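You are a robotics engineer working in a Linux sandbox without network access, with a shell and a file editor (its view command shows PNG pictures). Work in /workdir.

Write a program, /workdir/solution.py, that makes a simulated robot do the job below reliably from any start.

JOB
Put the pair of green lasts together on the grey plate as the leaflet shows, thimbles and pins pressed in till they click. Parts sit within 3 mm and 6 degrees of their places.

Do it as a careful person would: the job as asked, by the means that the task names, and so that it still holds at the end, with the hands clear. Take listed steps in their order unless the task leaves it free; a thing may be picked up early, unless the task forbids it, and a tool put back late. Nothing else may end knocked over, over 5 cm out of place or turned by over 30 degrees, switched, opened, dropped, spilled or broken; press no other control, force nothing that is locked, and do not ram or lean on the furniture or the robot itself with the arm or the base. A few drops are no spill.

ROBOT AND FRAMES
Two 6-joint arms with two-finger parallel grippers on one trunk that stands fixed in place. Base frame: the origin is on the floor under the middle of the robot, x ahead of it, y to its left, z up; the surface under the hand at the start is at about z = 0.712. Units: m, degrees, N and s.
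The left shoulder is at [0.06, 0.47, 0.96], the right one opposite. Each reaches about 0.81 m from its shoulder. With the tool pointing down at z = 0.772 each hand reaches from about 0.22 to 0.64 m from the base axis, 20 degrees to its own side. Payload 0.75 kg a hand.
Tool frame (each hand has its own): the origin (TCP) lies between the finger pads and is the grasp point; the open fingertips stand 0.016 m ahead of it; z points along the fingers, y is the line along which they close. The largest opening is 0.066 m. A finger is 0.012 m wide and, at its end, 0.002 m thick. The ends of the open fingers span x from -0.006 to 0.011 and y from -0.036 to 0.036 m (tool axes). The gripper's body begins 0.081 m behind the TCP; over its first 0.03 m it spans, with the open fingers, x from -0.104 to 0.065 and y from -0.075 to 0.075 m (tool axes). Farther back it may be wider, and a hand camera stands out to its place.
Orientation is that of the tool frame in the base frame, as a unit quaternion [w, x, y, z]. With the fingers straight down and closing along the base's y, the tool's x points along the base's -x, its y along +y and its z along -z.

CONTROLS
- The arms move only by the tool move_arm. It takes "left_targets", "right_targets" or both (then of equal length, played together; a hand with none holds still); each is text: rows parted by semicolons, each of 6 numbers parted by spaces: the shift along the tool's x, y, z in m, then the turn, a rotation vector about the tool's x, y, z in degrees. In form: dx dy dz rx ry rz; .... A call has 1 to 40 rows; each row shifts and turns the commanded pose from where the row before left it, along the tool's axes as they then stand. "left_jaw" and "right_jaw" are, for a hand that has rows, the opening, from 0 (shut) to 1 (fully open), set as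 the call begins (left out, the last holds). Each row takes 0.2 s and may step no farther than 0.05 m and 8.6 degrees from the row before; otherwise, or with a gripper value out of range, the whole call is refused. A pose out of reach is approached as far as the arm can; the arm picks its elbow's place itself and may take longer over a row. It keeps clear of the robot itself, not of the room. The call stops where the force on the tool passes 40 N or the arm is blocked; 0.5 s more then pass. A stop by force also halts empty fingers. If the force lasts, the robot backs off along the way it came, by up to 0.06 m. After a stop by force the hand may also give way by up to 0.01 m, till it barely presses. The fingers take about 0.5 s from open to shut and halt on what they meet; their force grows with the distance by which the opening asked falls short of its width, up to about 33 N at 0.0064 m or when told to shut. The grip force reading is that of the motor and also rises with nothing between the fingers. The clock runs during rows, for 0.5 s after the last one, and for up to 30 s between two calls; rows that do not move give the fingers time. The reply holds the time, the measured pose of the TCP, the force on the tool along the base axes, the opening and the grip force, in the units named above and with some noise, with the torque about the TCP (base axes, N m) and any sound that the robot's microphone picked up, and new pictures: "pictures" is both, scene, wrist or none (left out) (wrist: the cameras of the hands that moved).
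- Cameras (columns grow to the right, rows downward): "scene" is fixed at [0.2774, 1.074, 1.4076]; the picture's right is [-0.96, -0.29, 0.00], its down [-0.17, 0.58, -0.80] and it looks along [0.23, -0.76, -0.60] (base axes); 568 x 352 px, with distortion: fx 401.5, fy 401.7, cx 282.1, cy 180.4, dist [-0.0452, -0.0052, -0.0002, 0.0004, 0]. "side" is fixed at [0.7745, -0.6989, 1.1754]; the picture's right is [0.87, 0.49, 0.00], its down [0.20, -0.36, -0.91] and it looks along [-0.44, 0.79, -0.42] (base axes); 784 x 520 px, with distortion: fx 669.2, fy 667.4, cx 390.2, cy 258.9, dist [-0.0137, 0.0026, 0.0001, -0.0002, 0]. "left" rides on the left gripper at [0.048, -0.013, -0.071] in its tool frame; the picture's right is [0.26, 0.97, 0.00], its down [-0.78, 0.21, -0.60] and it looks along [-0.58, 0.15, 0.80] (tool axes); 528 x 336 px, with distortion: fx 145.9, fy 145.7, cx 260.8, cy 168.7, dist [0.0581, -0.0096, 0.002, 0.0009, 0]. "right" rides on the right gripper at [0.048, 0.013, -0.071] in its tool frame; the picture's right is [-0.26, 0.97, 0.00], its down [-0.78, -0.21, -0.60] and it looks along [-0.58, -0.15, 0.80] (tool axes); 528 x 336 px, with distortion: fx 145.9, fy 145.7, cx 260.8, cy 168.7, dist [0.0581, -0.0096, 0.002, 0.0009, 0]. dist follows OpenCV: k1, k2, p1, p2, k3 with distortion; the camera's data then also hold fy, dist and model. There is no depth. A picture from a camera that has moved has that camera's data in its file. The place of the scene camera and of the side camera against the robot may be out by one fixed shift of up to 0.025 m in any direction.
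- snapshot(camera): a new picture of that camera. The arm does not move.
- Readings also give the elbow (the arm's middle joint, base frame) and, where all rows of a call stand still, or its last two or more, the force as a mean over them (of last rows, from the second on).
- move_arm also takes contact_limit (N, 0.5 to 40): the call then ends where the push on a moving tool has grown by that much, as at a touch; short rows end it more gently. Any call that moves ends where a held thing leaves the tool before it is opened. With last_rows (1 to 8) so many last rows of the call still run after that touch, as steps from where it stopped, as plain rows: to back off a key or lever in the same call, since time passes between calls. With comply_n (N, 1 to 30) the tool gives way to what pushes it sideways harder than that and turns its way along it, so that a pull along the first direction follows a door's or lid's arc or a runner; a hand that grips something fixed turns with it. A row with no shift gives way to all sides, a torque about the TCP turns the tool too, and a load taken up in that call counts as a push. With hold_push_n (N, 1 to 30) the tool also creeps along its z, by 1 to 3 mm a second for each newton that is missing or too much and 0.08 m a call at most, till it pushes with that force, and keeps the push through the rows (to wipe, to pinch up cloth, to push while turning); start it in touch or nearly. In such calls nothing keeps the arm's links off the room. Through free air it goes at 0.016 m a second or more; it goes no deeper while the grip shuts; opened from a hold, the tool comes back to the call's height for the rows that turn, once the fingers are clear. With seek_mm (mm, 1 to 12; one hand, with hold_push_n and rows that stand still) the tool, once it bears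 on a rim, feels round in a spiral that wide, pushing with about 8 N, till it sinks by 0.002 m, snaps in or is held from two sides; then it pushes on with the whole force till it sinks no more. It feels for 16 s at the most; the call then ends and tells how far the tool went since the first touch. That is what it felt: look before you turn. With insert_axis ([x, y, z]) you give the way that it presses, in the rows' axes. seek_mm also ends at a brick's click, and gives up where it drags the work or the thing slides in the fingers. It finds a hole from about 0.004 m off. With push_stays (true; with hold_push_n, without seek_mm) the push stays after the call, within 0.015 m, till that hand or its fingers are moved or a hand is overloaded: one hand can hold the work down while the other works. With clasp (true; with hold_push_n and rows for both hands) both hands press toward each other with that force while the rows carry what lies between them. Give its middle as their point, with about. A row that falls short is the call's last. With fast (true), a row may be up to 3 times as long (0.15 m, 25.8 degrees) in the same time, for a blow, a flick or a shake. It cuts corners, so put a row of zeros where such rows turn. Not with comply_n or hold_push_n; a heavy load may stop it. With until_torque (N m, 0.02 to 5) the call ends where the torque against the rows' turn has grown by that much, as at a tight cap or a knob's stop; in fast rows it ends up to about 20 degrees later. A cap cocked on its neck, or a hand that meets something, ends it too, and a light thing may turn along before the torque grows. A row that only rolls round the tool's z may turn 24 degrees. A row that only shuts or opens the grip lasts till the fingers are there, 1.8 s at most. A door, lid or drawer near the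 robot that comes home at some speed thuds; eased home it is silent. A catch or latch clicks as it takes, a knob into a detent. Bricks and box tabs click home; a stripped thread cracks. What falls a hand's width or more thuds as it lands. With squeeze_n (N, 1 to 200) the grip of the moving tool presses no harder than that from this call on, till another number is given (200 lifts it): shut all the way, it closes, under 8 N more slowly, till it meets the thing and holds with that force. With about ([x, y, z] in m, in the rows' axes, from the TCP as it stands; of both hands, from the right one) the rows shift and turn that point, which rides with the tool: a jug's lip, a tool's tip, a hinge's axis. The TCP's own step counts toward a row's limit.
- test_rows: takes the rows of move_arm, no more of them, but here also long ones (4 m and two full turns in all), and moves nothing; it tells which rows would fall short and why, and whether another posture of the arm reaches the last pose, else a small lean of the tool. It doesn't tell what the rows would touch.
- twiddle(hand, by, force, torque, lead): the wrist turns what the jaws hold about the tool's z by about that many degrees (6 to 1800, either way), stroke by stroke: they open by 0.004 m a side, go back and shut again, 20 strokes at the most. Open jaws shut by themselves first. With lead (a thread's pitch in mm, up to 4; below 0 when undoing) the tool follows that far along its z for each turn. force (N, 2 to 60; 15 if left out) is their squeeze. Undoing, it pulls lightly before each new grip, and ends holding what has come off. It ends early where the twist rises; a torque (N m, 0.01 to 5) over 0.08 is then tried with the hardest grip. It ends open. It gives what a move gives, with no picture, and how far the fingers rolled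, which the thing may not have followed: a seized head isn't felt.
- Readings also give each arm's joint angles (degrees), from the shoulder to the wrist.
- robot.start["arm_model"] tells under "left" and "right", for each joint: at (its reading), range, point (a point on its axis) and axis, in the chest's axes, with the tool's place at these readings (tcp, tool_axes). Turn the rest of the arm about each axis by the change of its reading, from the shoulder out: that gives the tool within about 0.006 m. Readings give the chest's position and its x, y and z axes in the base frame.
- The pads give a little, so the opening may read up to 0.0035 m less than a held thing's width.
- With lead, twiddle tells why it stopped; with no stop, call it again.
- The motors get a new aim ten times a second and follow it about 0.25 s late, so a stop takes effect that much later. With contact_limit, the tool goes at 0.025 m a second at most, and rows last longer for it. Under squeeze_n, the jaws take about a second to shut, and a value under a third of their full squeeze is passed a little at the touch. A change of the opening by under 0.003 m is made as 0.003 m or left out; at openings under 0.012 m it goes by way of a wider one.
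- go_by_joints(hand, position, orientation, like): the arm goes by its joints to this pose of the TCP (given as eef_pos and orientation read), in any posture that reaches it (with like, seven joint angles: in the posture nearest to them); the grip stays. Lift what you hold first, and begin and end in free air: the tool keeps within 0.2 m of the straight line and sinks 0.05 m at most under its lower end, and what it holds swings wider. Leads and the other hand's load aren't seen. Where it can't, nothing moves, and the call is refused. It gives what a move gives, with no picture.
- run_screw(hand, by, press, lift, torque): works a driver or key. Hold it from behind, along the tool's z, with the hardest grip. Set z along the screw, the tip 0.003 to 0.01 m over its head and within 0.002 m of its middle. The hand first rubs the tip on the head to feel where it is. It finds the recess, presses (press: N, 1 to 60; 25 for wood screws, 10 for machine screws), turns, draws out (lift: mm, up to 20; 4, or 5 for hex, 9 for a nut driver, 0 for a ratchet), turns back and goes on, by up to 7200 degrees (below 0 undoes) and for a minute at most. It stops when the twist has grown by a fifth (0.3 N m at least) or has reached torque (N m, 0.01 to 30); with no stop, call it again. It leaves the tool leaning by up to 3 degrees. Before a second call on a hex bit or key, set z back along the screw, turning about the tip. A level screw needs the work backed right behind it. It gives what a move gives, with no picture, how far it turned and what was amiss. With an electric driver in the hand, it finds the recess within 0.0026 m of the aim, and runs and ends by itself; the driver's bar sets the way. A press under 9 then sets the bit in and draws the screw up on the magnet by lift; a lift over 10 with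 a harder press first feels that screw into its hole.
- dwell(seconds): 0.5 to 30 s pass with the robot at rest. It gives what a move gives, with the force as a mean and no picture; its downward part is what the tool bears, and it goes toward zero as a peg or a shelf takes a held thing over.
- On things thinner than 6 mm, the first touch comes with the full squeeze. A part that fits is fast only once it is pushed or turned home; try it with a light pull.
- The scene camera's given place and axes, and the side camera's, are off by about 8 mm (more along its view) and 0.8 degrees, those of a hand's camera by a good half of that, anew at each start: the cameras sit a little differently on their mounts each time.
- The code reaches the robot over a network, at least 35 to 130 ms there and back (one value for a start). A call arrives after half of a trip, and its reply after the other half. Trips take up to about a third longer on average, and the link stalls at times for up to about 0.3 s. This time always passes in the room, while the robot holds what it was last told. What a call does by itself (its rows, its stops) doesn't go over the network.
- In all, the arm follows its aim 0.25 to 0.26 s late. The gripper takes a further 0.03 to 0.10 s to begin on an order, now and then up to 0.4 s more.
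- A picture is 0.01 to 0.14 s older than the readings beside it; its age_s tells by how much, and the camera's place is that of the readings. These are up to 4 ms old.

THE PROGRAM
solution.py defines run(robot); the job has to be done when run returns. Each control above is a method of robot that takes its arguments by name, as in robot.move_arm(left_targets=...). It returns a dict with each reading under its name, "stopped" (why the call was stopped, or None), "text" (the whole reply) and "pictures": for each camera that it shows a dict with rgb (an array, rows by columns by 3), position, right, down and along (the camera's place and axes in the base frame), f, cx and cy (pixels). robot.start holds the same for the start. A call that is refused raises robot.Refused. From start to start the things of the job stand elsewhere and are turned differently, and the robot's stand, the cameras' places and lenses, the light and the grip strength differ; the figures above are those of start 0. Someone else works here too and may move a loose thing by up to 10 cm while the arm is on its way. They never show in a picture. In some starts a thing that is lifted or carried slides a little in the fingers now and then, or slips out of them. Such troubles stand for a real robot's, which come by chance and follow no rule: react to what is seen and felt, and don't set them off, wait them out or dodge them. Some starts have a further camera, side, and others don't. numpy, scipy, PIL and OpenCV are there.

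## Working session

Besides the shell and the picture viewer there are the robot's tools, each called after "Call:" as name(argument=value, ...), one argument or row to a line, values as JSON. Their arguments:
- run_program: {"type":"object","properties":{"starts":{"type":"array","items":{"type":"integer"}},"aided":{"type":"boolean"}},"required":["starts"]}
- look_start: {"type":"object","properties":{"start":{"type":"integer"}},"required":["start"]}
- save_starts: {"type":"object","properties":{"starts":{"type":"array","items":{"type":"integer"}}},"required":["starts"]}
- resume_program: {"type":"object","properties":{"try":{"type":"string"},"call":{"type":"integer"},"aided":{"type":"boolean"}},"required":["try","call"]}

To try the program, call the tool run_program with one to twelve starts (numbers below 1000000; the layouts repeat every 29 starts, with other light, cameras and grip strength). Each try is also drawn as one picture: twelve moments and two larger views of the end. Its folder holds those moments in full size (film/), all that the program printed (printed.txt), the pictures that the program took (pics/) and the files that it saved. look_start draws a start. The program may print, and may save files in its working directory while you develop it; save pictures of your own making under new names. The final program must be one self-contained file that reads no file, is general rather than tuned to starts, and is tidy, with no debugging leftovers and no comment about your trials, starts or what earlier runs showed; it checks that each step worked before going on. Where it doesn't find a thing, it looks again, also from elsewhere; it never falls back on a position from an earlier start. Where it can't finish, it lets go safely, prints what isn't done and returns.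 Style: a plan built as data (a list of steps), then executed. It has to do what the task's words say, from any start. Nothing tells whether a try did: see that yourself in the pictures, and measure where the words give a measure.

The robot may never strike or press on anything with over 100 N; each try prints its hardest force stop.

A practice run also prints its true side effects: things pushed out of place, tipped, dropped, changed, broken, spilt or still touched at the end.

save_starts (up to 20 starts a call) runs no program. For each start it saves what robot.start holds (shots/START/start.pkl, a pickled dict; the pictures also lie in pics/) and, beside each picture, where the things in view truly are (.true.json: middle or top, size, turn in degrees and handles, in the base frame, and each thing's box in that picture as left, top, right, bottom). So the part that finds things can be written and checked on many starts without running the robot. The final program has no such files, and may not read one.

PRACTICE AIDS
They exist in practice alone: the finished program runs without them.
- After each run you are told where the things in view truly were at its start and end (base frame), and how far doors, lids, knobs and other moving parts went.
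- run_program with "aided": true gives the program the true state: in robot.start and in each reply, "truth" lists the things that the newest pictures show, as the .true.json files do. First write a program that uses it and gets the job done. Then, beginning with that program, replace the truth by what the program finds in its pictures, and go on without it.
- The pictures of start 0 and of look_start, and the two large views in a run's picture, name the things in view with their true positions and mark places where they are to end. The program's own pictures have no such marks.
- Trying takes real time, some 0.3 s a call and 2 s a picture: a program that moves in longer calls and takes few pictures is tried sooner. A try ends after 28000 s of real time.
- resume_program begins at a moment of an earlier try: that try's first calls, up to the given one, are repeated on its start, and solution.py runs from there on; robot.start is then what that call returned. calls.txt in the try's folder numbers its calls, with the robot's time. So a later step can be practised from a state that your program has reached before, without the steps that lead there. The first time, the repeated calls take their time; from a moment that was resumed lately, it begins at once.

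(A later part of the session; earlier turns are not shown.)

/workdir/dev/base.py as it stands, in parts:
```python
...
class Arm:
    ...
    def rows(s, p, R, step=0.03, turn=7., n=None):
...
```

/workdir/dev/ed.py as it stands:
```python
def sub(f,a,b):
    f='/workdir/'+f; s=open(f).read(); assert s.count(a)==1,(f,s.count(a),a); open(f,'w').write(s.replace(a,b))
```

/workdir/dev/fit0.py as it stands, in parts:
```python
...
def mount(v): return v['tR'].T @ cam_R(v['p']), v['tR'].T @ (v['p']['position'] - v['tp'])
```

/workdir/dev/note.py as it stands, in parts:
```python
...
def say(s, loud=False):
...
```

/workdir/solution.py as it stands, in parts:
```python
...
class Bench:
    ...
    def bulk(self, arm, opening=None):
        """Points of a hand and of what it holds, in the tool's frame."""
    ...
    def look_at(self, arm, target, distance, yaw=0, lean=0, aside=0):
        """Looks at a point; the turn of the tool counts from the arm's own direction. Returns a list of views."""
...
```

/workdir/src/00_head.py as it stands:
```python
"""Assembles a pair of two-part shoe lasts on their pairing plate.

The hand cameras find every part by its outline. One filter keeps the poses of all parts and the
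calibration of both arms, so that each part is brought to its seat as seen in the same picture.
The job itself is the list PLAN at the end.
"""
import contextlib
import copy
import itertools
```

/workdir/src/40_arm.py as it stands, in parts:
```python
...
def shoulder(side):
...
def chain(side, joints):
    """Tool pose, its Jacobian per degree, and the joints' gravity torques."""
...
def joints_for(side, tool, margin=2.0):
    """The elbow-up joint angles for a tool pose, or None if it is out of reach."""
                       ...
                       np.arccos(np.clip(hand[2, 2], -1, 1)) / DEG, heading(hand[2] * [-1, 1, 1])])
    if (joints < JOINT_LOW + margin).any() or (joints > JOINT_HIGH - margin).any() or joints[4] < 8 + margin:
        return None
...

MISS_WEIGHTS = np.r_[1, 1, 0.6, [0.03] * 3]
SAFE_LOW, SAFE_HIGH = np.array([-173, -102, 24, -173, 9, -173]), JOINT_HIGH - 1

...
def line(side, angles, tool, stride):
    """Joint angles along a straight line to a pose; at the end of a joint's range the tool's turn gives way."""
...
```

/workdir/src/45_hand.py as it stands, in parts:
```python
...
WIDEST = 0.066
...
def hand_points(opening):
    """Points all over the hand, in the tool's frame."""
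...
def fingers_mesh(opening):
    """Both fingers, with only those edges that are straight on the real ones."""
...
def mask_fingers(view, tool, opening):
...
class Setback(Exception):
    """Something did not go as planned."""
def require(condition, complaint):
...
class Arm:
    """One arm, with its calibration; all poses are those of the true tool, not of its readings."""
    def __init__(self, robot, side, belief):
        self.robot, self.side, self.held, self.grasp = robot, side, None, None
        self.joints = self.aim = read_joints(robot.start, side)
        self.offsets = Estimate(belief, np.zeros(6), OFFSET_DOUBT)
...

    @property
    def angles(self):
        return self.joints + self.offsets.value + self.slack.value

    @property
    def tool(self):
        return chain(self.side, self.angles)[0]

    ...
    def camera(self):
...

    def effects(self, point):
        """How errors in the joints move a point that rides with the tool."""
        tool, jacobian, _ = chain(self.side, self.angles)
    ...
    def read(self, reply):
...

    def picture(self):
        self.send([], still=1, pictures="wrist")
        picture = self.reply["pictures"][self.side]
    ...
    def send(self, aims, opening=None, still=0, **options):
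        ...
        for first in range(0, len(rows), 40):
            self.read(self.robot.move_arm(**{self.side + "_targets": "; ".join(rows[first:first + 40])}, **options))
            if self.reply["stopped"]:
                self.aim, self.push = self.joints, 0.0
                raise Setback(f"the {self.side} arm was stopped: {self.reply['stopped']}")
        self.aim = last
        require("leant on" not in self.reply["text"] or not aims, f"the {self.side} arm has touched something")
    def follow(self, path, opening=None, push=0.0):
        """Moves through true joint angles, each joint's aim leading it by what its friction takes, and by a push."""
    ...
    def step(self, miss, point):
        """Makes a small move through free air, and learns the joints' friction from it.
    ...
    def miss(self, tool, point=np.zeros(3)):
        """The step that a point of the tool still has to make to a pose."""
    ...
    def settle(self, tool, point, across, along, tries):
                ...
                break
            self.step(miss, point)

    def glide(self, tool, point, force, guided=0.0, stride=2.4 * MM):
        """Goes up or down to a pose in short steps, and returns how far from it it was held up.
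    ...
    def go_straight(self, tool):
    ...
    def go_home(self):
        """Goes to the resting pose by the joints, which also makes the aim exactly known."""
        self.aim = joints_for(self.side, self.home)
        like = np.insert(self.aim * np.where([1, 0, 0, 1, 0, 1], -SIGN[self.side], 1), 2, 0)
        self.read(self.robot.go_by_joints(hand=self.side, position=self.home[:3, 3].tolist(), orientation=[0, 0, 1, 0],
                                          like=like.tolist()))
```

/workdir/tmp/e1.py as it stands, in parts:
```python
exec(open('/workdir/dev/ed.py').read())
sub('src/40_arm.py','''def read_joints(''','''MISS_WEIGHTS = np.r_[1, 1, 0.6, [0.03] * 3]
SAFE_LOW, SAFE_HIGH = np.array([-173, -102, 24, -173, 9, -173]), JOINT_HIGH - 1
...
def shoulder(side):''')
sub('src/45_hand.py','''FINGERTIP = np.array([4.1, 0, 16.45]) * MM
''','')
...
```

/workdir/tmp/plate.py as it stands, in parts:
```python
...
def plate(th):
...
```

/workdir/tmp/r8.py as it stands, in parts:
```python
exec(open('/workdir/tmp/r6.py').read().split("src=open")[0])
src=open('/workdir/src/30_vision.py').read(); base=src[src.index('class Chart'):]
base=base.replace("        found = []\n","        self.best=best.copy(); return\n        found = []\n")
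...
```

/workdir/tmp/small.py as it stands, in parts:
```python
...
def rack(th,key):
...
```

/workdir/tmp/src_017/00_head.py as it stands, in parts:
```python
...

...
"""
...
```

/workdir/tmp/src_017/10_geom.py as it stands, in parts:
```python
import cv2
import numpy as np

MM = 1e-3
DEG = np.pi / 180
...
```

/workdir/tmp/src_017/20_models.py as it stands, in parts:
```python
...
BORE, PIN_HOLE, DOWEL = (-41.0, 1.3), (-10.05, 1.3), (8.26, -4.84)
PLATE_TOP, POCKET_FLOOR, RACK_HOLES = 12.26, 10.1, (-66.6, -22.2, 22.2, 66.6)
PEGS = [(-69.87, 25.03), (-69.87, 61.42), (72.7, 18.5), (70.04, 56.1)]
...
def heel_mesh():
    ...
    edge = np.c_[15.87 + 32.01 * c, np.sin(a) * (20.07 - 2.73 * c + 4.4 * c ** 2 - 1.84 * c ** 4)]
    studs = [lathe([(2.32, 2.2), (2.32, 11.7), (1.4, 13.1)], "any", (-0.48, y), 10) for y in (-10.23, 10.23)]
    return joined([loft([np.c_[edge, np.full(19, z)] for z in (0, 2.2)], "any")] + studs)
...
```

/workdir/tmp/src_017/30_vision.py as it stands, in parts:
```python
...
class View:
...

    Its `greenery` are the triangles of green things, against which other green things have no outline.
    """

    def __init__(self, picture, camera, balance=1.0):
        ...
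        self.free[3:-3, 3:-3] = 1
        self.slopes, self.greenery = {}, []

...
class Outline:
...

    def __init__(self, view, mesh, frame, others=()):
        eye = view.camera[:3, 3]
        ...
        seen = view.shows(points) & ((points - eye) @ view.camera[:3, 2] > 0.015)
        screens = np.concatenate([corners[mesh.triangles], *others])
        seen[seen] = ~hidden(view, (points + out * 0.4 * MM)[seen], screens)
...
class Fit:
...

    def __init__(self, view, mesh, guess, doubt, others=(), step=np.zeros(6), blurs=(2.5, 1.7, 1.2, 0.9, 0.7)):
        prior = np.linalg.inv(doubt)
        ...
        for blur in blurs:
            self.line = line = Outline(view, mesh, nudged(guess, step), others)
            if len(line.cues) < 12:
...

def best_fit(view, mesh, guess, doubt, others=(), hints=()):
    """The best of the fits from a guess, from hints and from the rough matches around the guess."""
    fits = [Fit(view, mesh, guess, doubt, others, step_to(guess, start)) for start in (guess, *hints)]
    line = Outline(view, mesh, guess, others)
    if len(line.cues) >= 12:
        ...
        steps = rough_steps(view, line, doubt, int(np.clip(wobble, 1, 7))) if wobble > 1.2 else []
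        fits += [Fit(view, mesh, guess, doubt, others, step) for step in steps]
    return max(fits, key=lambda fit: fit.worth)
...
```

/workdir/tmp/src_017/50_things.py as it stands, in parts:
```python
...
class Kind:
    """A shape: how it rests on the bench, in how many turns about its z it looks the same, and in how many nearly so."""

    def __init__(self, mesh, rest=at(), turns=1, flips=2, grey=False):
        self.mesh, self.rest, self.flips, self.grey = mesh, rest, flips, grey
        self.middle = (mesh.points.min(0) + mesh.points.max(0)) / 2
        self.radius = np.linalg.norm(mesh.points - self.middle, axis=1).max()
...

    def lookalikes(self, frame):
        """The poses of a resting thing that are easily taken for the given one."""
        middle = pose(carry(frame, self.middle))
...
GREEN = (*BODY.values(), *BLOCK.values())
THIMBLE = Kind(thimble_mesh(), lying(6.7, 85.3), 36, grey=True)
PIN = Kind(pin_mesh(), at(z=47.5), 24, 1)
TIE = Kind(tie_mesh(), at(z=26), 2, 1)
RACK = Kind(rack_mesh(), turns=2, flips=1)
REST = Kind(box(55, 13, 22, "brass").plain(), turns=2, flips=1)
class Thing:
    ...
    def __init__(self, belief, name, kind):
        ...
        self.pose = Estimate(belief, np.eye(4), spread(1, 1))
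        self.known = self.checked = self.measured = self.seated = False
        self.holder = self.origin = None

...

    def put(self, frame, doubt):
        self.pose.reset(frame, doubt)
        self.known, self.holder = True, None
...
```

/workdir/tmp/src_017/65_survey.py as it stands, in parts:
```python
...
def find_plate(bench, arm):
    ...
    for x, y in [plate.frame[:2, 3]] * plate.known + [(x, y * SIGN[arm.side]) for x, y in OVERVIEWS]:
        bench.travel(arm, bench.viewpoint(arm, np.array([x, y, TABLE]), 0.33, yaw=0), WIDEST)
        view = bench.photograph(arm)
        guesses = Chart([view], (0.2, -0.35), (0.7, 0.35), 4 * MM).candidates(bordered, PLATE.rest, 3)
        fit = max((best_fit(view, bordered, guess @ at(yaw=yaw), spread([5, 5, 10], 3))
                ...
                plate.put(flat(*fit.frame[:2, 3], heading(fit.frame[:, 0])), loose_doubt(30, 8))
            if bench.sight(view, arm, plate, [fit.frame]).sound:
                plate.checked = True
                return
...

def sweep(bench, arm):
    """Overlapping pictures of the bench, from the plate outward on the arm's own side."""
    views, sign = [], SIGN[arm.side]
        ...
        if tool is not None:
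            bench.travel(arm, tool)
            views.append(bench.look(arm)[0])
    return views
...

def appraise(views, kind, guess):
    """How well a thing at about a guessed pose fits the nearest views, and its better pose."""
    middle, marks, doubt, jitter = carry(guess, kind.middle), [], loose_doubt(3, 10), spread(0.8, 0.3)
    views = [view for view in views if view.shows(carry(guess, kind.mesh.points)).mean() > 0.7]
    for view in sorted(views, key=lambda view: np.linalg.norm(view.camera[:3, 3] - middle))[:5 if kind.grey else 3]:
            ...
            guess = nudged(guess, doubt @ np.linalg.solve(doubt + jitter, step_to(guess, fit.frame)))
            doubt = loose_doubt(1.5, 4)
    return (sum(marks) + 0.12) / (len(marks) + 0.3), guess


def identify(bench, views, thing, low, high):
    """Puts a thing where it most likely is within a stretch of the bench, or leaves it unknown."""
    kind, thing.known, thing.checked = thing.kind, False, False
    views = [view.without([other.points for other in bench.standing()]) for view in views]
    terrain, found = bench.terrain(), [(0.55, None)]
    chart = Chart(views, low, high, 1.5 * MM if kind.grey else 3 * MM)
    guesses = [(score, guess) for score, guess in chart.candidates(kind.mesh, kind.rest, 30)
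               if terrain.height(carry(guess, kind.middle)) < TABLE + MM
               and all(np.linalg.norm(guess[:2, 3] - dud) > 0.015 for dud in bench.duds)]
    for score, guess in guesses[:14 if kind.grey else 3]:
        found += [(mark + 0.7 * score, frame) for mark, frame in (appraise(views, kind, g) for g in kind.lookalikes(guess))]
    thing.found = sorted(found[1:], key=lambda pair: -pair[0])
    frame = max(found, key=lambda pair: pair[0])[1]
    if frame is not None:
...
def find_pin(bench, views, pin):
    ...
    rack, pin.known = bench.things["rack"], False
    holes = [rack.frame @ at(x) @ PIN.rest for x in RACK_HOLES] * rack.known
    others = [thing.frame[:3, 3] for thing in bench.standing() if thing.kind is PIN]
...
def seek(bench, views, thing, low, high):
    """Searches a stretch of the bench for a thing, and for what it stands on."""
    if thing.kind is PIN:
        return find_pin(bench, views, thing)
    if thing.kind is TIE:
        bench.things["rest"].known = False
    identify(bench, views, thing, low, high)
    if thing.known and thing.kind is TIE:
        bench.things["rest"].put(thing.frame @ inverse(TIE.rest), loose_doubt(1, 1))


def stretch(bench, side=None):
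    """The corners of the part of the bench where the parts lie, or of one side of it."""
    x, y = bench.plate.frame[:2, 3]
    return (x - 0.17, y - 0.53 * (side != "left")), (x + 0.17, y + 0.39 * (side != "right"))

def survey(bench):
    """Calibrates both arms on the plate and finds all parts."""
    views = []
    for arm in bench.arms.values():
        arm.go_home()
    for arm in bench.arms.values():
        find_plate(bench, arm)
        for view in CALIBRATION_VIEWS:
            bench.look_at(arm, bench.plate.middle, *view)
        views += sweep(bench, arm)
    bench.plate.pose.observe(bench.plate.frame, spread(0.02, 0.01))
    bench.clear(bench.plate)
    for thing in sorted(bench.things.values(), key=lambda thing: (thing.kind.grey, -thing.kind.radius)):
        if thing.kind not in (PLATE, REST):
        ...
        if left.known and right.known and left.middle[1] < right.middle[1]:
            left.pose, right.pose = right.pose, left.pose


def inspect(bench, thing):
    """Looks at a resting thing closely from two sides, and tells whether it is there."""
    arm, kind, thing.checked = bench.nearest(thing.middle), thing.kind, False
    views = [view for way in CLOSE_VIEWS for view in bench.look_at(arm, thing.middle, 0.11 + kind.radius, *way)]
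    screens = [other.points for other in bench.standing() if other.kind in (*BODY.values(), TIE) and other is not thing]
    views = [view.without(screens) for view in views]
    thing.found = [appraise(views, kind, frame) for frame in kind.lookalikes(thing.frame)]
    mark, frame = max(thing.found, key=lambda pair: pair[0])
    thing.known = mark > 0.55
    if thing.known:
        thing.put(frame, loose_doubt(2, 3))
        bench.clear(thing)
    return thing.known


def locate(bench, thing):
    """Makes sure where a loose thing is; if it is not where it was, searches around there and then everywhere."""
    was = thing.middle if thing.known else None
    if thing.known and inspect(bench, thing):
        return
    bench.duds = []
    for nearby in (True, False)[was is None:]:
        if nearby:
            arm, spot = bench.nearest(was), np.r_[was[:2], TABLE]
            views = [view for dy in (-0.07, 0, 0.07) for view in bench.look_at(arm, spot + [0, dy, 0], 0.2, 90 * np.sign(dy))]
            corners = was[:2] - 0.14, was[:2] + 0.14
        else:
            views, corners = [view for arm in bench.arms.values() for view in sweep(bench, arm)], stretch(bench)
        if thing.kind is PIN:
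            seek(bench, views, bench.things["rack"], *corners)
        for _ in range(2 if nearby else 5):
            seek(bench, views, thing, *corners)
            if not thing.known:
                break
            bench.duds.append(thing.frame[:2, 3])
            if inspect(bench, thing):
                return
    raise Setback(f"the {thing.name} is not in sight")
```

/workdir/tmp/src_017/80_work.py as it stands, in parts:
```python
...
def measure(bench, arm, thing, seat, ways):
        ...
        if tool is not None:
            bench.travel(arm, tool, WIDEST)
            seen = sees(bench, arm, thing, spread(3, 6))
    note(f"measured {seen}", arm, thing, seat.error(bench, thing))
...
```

```bash
cd /workdir && cp -r src tmp/src_018 && cat > tmp/e2.py <<'E'
exec(open('/workdir/dev/ed.py').read())
sub('src/00_head.py','import numpy as np\n','import numpy as np\nfrom scipy.spatial import KDTree\n')
# models
sub('src/20_models.py','12.26, 10.1,','12.26, 9.6,')
sub('src/20_models.py','(-0.48, y)','(-0.15, y)')
# vision
f='src/30_vision.py'
sub(f,'''    Its `greenery` are the triangles of green things, against which other green things have no outline.
''','''    Its `screens` are triangles that may hide what is looked for. Its `greenery` are those of green things,
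    against which other green things have no outline.
''')
sub(f,'self.slopes, self.greenery = {}, []','self.slopes, self.screens, self.greenery = {}, [], []')
sub(f,'def __init__(self, view, mesh, frame, others=()):','def __init__(self, view, mesh, frame):')
sub(f,'[corners[mesh.triangles], *others]','[corners[mesh.triangles], *view.screens]')
sub(f,'guess, doubt, others=(), step=np.zeros(6)','guess, doubt, step=np.zeros(6)')
sub(f,'nudged(guess, step), others)','nudged(guess, step))')
sub(f,'guess, doubt, others=(), hints=()):','guess, doubt, hints=()):')
sub(f,'doubt, others, step_to(guess, start))','doubt, step_to(guess, start))')
sub(f,'Outline(view, mesh, guess, others)','Outline(view, mesh, guess)')
sub(f,'doubt, others, step) for step','doubt, step) for step')
# arm
f='src/40_arm.py'
sub(f,'joints[4] < 8 + margin','joints[4] < 16 + margin')
sub(f,'-173, 9, -173','-173, 15, -173')
f='src/45_hand.py'
sub(f,'''        self.robot, self.side, self.held, self.grasp = robot, side, None, None
''','''        self.robot, self.side, self.held, self.grasp, self.parked = robot, side, None, None, False
''')
sub(f,'''    def picture(self):
''','''    def command(self, control, **arguments):
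        try:
            self.read(getattr(self.robot, control)(**arguments))
        except self.robot.Refused as refusal:
            raise Setback(f"the {self.side} arm has refused a move: {refusal}") from None
        if self.reply["stopped"]:
            self.aim, self.push = self.joints, 0.0
            raise Setback(f"the {self.side} arm was stopped: {self.reply['stopped']}")

    def picture(self):
''')
sub(f,'''            self.read(self.robot.move_arm(**{self.side + "_targets": "; ".join(rows[first:first + 40])}, **options))
            if self.reply["stopped"]:
                self.aim, self.push = self.joints, 0.0
                raise Setback(f"the {self.side} arm was stopped: {self.reply['stopped']}")
''','''            self.command("move_arm", **{self.side + "_targets": "; ".join(rows[first:first + 40])}, **options)
''')
sub(f,'''                break
            self.step(miss, point)
''','''                break
            if np.linalg.norm(miss[3:]) > 6 * DEG:
                self.go_straight(tool)
            else:
                self.step(miss, point)
''')
sub(f,'''        self.aim = joints_for(self.side, self.home)
        like = np.insert(self.aim * np.where([1, 0, 0, 1, 0, 1], -SIGN[self.side], 1), 2, 0)
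        self.read(self.robot.go_by_joints(hand=self.side, position=self.home[:3, 3].tolist(), orientation=[0, 0, 1, 0],
                                          like=like.tolist()))
''','''        aim = joints_for(self.side, self.home)
        like = np.insert(aim * np.where([1, 0, 0, 1, 0, 1], -SIGN[self.side], 1), 2, 0)
        self.command("go_by_joints", hand=self.side, position=self.home[:3, 3].tolist(), orientation=[0, 0, 1, 0], like=like.tolist())
        self.aim, self.parked = aim, True
''')
# things
f='src/50_things.py'
sub(f,'''    """A shape: how it rests on the bench, in how many turns about its z it looks the same, and in how many nearly so."""

    def __init__(self, mesh, rest=at(), turns=1, flips=2, grey=False):
        self.mesh, self.rest, self.flips, self.grey = mesh, rest, flips, grey
''','''    """A shape, with the pose in which it lies on the bench, or `stands` in its rack.

    It looks the same in so many `turns` about its z, and nearly so in so many `flips` about the vertical.
    """

    def __init__(self, mesh, lies=at(), stands=None, turns=1, flips=2, grey=False):
        self.mesh, self.lies, self.stands, self.flips, self.grey = mesh, lies, stands, flips, grey
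''')
sub(f,'''    def lookalikes(self, frame):
''','''    def aligned(self, frame, like):
        """A pose turned about its z toward another, as far as that makes no difference."""
        yaw, pitch = heading((inverse(frame) @ like)[:3, 0]), 360 / len(self.spins)
        return frame @ at(yaw=yaw if len(self.spins) > 2 else round(yaw / pitch) * pitch)

    def lookalikes(self, frame):
''')
sub(f,'''lying(6.7, 85.3), 36, grey=True)
PIN = Kind(pin_mesh(), at(z=47.5), 24, 1)
TIE = Kind(tie_mesh(), at(z=26), 2, 1)
''','''lying(6.7, 85.3), turns=36, grey=True)
PIN = Kind(pin_mesh(), lying(6.1, 85), at(z=47.5), turns=24, flips=1)
TIE = Kind(tie_mesh(), None, at(z=26), turns=2, flips=1)
''')
sub(f,'''        self.known = self.checked = self.measured = self.seated = False
''','''        self.known = self.checked = self.measured = self.seated = self.fallen = False
''')
sub(f,'''    def put(self, frame, doubt):
''','''    @property
    def stands(self):
        """Whether it is upright with its pegs in holes."""
        return self.kind.stands is not None and self.frame[2, 2] > 0.9

    def put(self, frame, doubt):
''')
E
python3 tmp/e2.py
cat > src/60_bench.py <<'E'


# ---------------------------------------------------------------- travelling and looking

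def attitude(toward, lean, yaw):
    """A tool that points down, turned by `yaw`, with its fingers tipped by `lean` toward a heading."""
    return about("z", toward) @ about("y", -lean) @ about("z", yaw - toward) @ DOWN


def route(arm, tool, bulk, terrain):
    """Joint angles straight up, across above everything, and straight down to a pose."""
    end = joints_for(arm.side, tool, 0)
    require(end is not None, f"the {arm.side} arm cannot reach a pose")

    def column(angles):
        foot = chain(arm.side, angles)[0]
        rise = terrain.climb(carry(foot, bulk))
        return [angles] + (line(arm.side, angles, shifted(foot, UP * rise), 0.02) if rise else [])

    up, down = column(arm.angles), column(end)[::-1]
    span = np.abs(down[0] - up[-1])
    across = np.linspace(up[-1], down[0], int(span[:3].max() / 3 + span.max() / 12) + 3)
    lifts = np.zeros(len(across))
    for k, angles in enumerate(across[1:-1], 1):
        while lifts[k] < 25 and terrain.climb(carry(chain(arm.side, angles - [0, lifts[k], 0, 0, 0, 0])[0], bulk)) > 2 * MM:
            lifts[k] += 0.5
    across[1:-1, 1] -= np.maximum.reduce([lifts[:-2], lifts[1:-1], lifts[2:]])
    return up[1:], list(across[1:]), down[1:]


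def vantage(arm, target, distance, rotation, terrain):
    """The pose in which a hand's camera sees a point beside the fingers, or None if the arm cannot take it."""
    eye = target - distance * rotation @ about("y", -4)[:, 2]
    tool = pose(eye - rotation @ arm.mount.value[:3, 3], rotation)
    if joints_for(arm.side, tool, 6) is not None and terrain.gaps(carry(tool, arm.bulk()), terrain.wide).min() > 0.015:
        return tool
    return None


class Bench:
    """Both arms and all the things."""

    def __init__(self, robot):
        self.belief = Belief()
        self.arms = {side: Arm(robot, side, self.belief) for side in SIGN}
        kinds = {"plate": PLATE, "rack": RACK, "tie": TIE, "rest": REST}
        for side in SIGN:
            kinds.update({f"{side} body": BODY[side], f"{side} block": BLOCK[side], f"{side} heel plate": HEEL,
                          f"{side} thimble": THIMBLE, f"{side} pin": PIN})
        self.things = {name: Thing(self.belief, name, kind) for name, kind in kinds.items()}
        self.plate, self.cleared, self.duds = self.things["plate"], np.zeros((0, 3)), []

    def standing(self):
        return [thing for thing in self.things.values() if thing.known and not thing.holder]

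    def nearest(self, point):
        return self.arms["left" if point[1] > 0 else "right"]

    def other(self, arm):
        return self.arms["right" if arm.side == "left" else "left"]

    def clear(self, thing):
        """Notes that the bench is free of clutter as far as a thing that was surely seen."""
        self.cleared, thing.checked = np.r_[self.cleared, thing.points[::5]], True

    def terrain(self, without=None):
        return Terrain([thing for thing in self.standing() if thing is not without], self.cleared)

    def drive(self, arm, tool, opening=None, descend=True):
        up, across, down = route(arm, tool, np.r_[arm.bulk(), arm.bulk(opening)], self.terrain())
        arm.parked = False
        if opening is not None and len(up) > 1:
            arm.follow(up)
            up = []
        arm.follow(up + across + down * descend, opening)

    def park(self, arm):
        if not arm.parked:
            self.drive(arm, arm.home)
            arm.go_home()

    def travel(self, arm, tool, opening=None, descend=True):
        """Takes one arm to a pose, or to the travelling height above it, with the other arm out of its way."""
        self.park(self.other(arm))
        self.drive(arm, tool, opening, descend)

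    def assist(self, arm, target):
        """Brings the other hand's camera, if it can come, to see a point under this hand from the side."""
        helper, terrain, options = self.other(arm), self.terrain(), []
        if not helper.parked:
            return
        hand = KDTree(np.concatenate([carry(arm.tool, hand_points(arm.opening)) + UP * h for h in (-0.025, 0, 0.025)]))
        for distance, lean, aside, yaw in itertools.product((0.14, 0.17, 0.2, 0.23), (35, 45, 55, 65), range(-75, 76, 15),
                                                            (0, 60, -60, 120, -120, 180)):
            toward = heading(target - shoulder(helper.side)) + aside
            rotation = attitude(toward, lean, toward + yaw)
            merit = (0.6 + abs(rotation[:, 2] @ arm.tool[:3, 1])) * np.sin(lean * DEG) / (distance + 0.05) - abs(yaw) / 600
            options.append((merit, distance, rotation))
        for _, distance, rotation in sorted(options, key=lambda option: -option[0]):
            tool = vantage(helper, target, distance, rotation, terrain)
            if tool is None:
                continue
            ray = np.linspace(target, carry(tool, helper.mount.value[:3, 3]), 16)[4:]
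            if hand.query(ray)[0].min() < 0.015 or terrain.gaps(ray, terrain.near).min() < 5 * MM:
                continue
            path = sum(route(helper, tool, helper.bulk(WIDEST), terrain), [])[::-1]
            if all(hand.query(carry(chain(helper.side, angles)[0], helper.bulk(WIDEST)))[0].min() > 0.035 for angles in path):
                return self.drive(helper, tool, WIDEST)

    def viewpoint(self, arm, target, distance, yaw=None, lean=0, aside=0):
        """A pose, as near as can be to the one asked, from which a hand's camera sees a point."""
        toward, terrain = heading(target - shoulder(arm.side)), self.terrain()
        yaw = toward if yaw is None else yaw
        for further, more, spin in itertools.product((0, 0.025, 0.05, 0.08), (0, 8, 16, 24, 32, 40, 50, -10, -20),
                                                     (0, 30, -30, 60, -60, 180)):
            tool = vantage(arm, target, distance + further, attitude(toward + aside * (more < 20), lean + more, yaw + spin), terrain)
            if tool is not None:
                return tool
        return None

    def aim_at(self, arm, target, distance, yaw=0, lean=0, aside=0):
        """Turns a camera on a point, and tells whether it could; the turn of the tool counts from the arm's direction."""
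        tool = self.viewpoint(arm, target, distance, heading(target - shoulder(arm.side)) + yaw, lean, aside)
        if tool is not None:
            self.travel(arm, tool, WIDEST)
        return tool is not None

    def photograph(self, arm):
        view, other = arm.picture(), self.other(arm)
        if arm.opening > 0.06 and np.trace(arm.mount.doubt[:3, :3]) > (0.4 * MM) ** 2:
            self.sight_fingers(view, arm)
        mask_fingers(view, arm.tool, arm.opening)
        if not other.parked:
            fingers = fingers_mesh(other.opening)
            view.screens = [carry(other.tool, fingers.points)[fingers.triangles]]
        return view

    def look(self, arm, target=None, leeway=None):
        """Takes a picture and learns from every known thing in it; returns the view and the fit of the target."""
        view = self.photograph(arm)
        things = [thing for thing in self.things.values() if thing.known and thing.checked and thing.kind is not REST]
        for thing in things:
            if thing is not self.plate and not thing.holder:
                thing.pose.loosen(loose_doubt(0.25, 0.25 * MM / thing.kind.radius / DEG))
        order = sorted(things, key=lambda thing: (thing.holder not in (None, arm), thing is not target, -thing.kind.radius))
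        fits = {thing: self.sight(view, arm, thing, leeway=leeway if thing is target else None) for thing in order}
        return view, fits.get(target)

    def sight_fingers(self, view, arm):
        """Learns where the camera sits on the hand from where it sees the fingers."""
        tool = arm.tool
        rates = self.belief.rates([(arm.mount, -lever(tool[:3, 3] - view.camera[:3, 3]) @ np.kron(np.eye(2), tool[:3, :3]))])
        doubt = rates @ self.belief.doubt @ rates.T + spread(0.3, 0.3)
        fit = Fit(view, fingers_mesh(arm.opening), tool, doubt, blurs=(14, 12, 10, 8, 6, 5, 4, 3, 2, 1.4, 1, 0.7))
        if fit.quality > 0.6:
            self.belief.learn(rates, doubt, step_to(tool, fit.frame), fit.doubt)
            view.camera = arm.camera

    def around(self, view, thing):
        """A copy of a view that knows which other things may be seen before or behind a thing."""
        view = copy.copy(view)
        for other in self.things.values():
            if other.known and other is not thing:
                rays = np.array([thing.middle, other.middle]) - view.camera[:3, 3]
                reach = np.arcsin(np.minimum([thing.kind.radius, other.kind.radius] / np.linalg.norm(rays, axis=1), 1))
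                if angle(*rays) < reach.sum() / DEG:
                    triangles = [other.points[other.kind.mesh.triangles]]
                    view.screens, view.greenery = view.screens + triangles, view.greenery + triangles * (other.kind in GREEN)
        return view

    def sight(self, view, arm, thing, hints=(), leeway=None):
        """Fits one thing to a fresh view, and learns from it if the fit is sound.

        The further doubt `leeway` is granted only if the thing then fits clearly better. Otherwise a thing
        in the camera's own hand looks as it did before, and teaches nothing.
        """
        frame, ray = thing.frame, thing.middle - view.camera[:3, 3]
        place, distance = frame[:3, 3], np.linalg.norm(ray)
        if distance > 0.26 + thing.kind.radius * 1.5 or not view.shows(thing.points[::3]).any():
            return None
        terms = [(arm.mount, -lever(place - view.camera[:3, 3]) @ np.kron(np.eye(2), arm.tool[:3, :3]))]
        terms += [(estimate, -effect) for estimate, effect in arm.effects(place)]
        if thing.holder:
            terms += [(thing.pose, np.kron(np.eye(2), thing.holder.tool[:3, :3]))] + thing.holder.effects(place)
        else:
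            terms += [(thing.pose, np.eye(6))]
        rates = self.belief.rates(terms)
        blur = 0.002 * distance / thing.kind.radius
        doubt = rates @ self.belief.doubt @ rates.T + spread(1.2 * distance, blur / DEG)
        doubt[:3, :3] += np.outer(ray, ray) * blur ** 2
        fit = best_fit(self.around(view, thing), thing.kind.mesh, frame, doubt, hints)
        if leeway is not None:
            axes = rates[:, thing.pose.slot]
            moved = best_fit(self.around(view, thing), thing.kind.mesh, frame, doubt + axes @ leeway @ axes.T)
            if moved.sound and min(moved.worth - fit.worth, moved.quality - fit.quality) > 0.07:
                thing.pose.loosen(leeway)
                return self.sight(view, arm, thing, [moved.frame])
        if fit.sound and (leeway is None or thing.holder is not arm):
            self.belief.learn(rates, doubt, step_to(frame, fit.frame), fit.doubt)
            view.camera = arm.camera
        return fit
E
cat > tmp/e3.py <<'E'
exec(open('/workdir/dev/ed.py').read())
f='src/45_hand.py'
sub(f,'''    def effects(self, point):
''','''    def bulk(self, opening=None):
        """Points of the hand and of what it holds, in the tool's frame."""
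        points = hand_points(self.opening if opening is None else opening)
        return np.r_[points, carry(self.held.pose.value, self.held.kind.mesh.points)] if self.held else points

    def effects(self, point):
''')
f='src/65_survey.py'
sub(f,'''        bench.travel(arm, bench.viewpoint(arm, np.array([x, y, TABLE]), 0.33, yaw=0), WIDEST)
''','''        tool = bench.viewpoint(arm, np.array([x, y, TABLE]), 0.33, yaw=0)
        if tool is None:
            continue
        bench.travel(arm, tool, WIDEST)
''')
sub(f,'PLATE.rest, 3)','PLATE.lies, 3)')
sub(f,'''            if bench.sight(view, arm, plate, [fit.frame]).sound:
''','''            fit = bench.sight(view, arm, plate, [fit.frame])
            if fit and fit.sound:
''')
sub(f,'''def sweep(bench, arm):
''','''def views_of(bench, arm, target, ways):
    """Pictures of a point, each taken at a distance, a turn of the tool, a lean, and a direction of that lean."""
    return [bench.look(arm)[0] for way in ways if bench.aim_at(arm, target, *way)]


def sweep(bench, arm):
''')
sub(f,'''            bench.travel(arm, tool)
''','''            bench.travel(arm, tool, WIDEST)
''')
sub(f,'''def appraise(views, kind, guess):
    """How well a thing at about a guessed pose fits the nearest views, and its better pose."""
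    middle, marks, doubt, jitter = carry(guess, kind.middle), [], loose_doubt(3, 10), spread(0.8, 0.3)
''','''def appraise(views, kind, guess, doubt=loose_doubt(3, 10)):
    """How well a thing at about a guessed pose fits the nearest views, and its better pose."""
    middle, marks, jitter, later = carry(guess, kind.middle), [], spread(0.8, 0.3), doubt / 5
''')
sub(f,'''            doubt = loose_doubt(1.5, 4)
''','''            doubt = later
''')
sub(f,'''def identify(bench, views, thing, low, high):
    """Puts a thing where it most likely is within a stretch of the bench, or leaves it unknown."""
    kind, thing.known, thing.checked = thing.kind, False, False
''','''def identify(bench, views, thing, rest, low, high):
    """Puts a thing where it most likely rests within a stretch of the bench, or leaves it unknown."""
    kind, thing.known, thing.checked, small = thing.kind, False, False, thing.kind.radius < 0.035
''')
sub(f,'1.5 * MM if kind.grey else 3 * MM','1.5 * MM if small else 3 * MM')
sub(f,'chart.candidates(kind.mesh, kind.rest, 30)','chart.candidates(kind.mesh, rest, 30)')
sub(f,'guesses[:14 if kind.grey else 3]','guesses[:14 if small else 3]')
sub(f,'''    thing.found = sorted(found[1:], key=lambda pair: -pair[0])
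''','')
sub(f,'at(x) @ PIN.rest','at(x) @ PIN.stands')
sub(f,'''    if thing.kind is PIN:
        return find_pin(bench, views, thing)
    if thing.kind is TIE:
        bench.things["rest"].known = False
    identify(bench, views, thing, low, high)
    if thing.known and thing.kind is TIE:
        bench.things["rest"].put(thing.frame @ inverse(TIE.rest), loose_doubt(1, 1))
''','''    if thing.kind is PIN:
        find_pin(bench, views, thing)
        if not thing.known and thing.fallen:
            identify(bench, views, thing, PIN.lies, low, high)
    elif thing.kind is TIE:
        bench.things["rest"].known = False
        identify(bench, views, thing, TIE.stands, low, high)
        if thing.known:
            bench.things["rest"].put(thing.frame @ inverse(TIE.stands), loose_doubt(1, 1))
    else:
        identify(bench, views, thing, thing.kind.lies, low, high)
''')
sub(f,'''def survey(bench):
    """Calibrates both arms on the plate and finds all parts."""
    views = []
    for arm in bench.arms.values():
        arm.go_home()
''','''def survey(bench, plate, attempt):
    """Calibrates both arms on the plate and finds all parts."""
    views = []
    for arm in bench.arms.values():
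        arm.go_home()
''')
sub(f,'''        for view in CALIBRATION_VIEWS:
            bench.look_at(arm, bench.plate.middle, *view)
''','''        views_of(bench, arm, plate.middle, CALIBRATION_VIEWS)
''')
sub(f,'''    bench.plate.pose.observe(bench.plate.frame, spread(0.02, 0.01))
    bench.clear(bench.plate)
''','''    plate.pose.observe(plate.frame, spread(0.02, 0.01))
    bench.clear(plate)
''')
sub(f,'''            left.pose, right.pose = right.pose, left.pose
''','''            left.pose, right.pose = right.pose, left.pose
            left.checked, right.checked = right.checked, left.checked
    return True
''')
s=open('/workdir/'+f).read(); i=s.index('def inspect(')
s=s[:i]+'''def inspect(bench, thing):
    """Looks at a resting thing closely from two sides, and tells whether it is there."""
    kind, thing.checked = thing.kind, False
    views = views_of(bench, bench.nearest(thing.middle), thing.middle, [(0.11 + kind.radius, *way) for way in CLOSE_VIEWS])
    views = [bench.around(view, thing) for view in views]
    doubt = loose_doubt(3, 10) + spread([0, 0, 2.5], [5, 5, 0]) * thing.fallen
    mark, frame = max((appraise(views, kind, frame, doubt) for frame in kind.lookalikes(thing.frame)), key=lambda pair: pair[0])
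    say(f"     inspect {thing.name} mark {mark:.2f} at {np.round(frame[:3, 3] / MM)}")
    thing.known = mark > 0.55 + 0.1 * thing.fallen
    if thing.known:
        thing.put(frame, loose_doubt(2, 3) + spread([0, 0, 1], [2, 2, 0]) * thing.fallen)
        bench.clear(thing)
    return thing.known


def locate(bench, thing):
    """Makes sure where a loose thing is; if it is not where it was, searches around there and then everywhere."""
    was = thing.middle if thing.known else None
    if thing.known and inspect(bench, thing):
        return
    bench.duds = []
    for nearby in (True, False)[was is None:]:
        if nearby:
            arm, spot = bench.nearest(was), np.r_[was[:2], TABLE]
            views = sum((views_of(bench, arm, spot + [0, dy, 0], [(0.2, 90 * np.sign(dy))]) for dy in (-0.07, 0, 0.07)), [])
            corners = was[:2] - 0.14, was[:2] + 0.14
        else:
            views, corners = sum((sweep(bench, arm) for arm in bench.arms.values()), []), stretch(bench)
        if thing.kind is PIN:
            seek(bench, views, bench.things["rack"], *corners)
        for _ in range(2 if nearby else 5):
            seek(bench, views, thing, *corners)
            if not thing.known:
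                break
            bench.duds.append(thing.frame[:2, 3])
            if inspect(bench, thing):
                return
    raise Setback(f"the {thing.name} is not in sight")
'''
open('/workdir/'+f,'w').write(s)
E
python3 tmp/e3.py
```

```text
Traceback (most recent call last):
  File "/workdir/tmp/e2.py", line 2, in <module>
    sub('src/00_head.py','import numpy as np\n','import numpy as np\nfrom scipy.spatial import KDTree\n')
    ~~~^^^^^^^^^^^^^^^^^^^^^^^^^^^^^^^^^^^^^^^^^^^^^^^^^^^^^^^^^^^^^^^^^^^^^^^^^^^^^^^^^^^^^^^^^^^^^^^^^^
  File "<string>", line 2, in sub
AssertionError: ('/workdir/src/00_head.py', 0, 'import numpy as np\n')
```

```bash
cd /workdir && tail -c 60 src/00_head.py | od -c | tail -4; head -8 src/10_geom.py; cat dev/build.py; python3 - <<'E'
s=open('/workdir/tmp/e2.py').read()
s=s.replace("sub('src/00_head.py','import numpy as np\\n','import numpy as np\\nfrom scipy.spatial import KDTree\\n')","")
open('/workdir/tmp/e2.py','w').write(s)
E
python3 tmp/e2.py
```

```text
0000020   r   t       c   o   n   t   e   x   t   l   i   b  \n   i   m
0000040   p   o   r   t       c   o   p   y  \n   i   m   p   o   r   t
0000060       i   t   e   r   t   o   o   l   s  \n  \n
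0000074
import cv2
import numpy as np

MM = 1e-3
DEG = np.pi / 180
TABLE = 0.712
UP = np.array([0.0, 0.0, 1.0])
SIGN = {"left": 1, "right": -1}
import sys,glob
src=''.join(open(f).read() for f in sorted(glob.glob('/workdir/src/[0-9]*.py')))
for f in sys.argv[1:]: src+='\n\n'+open(f).read()
open('/workdir/solution.py','w').write(src)
compile(src,'solution.py','exec'); print(len(src.splitlines()),'lines')
```

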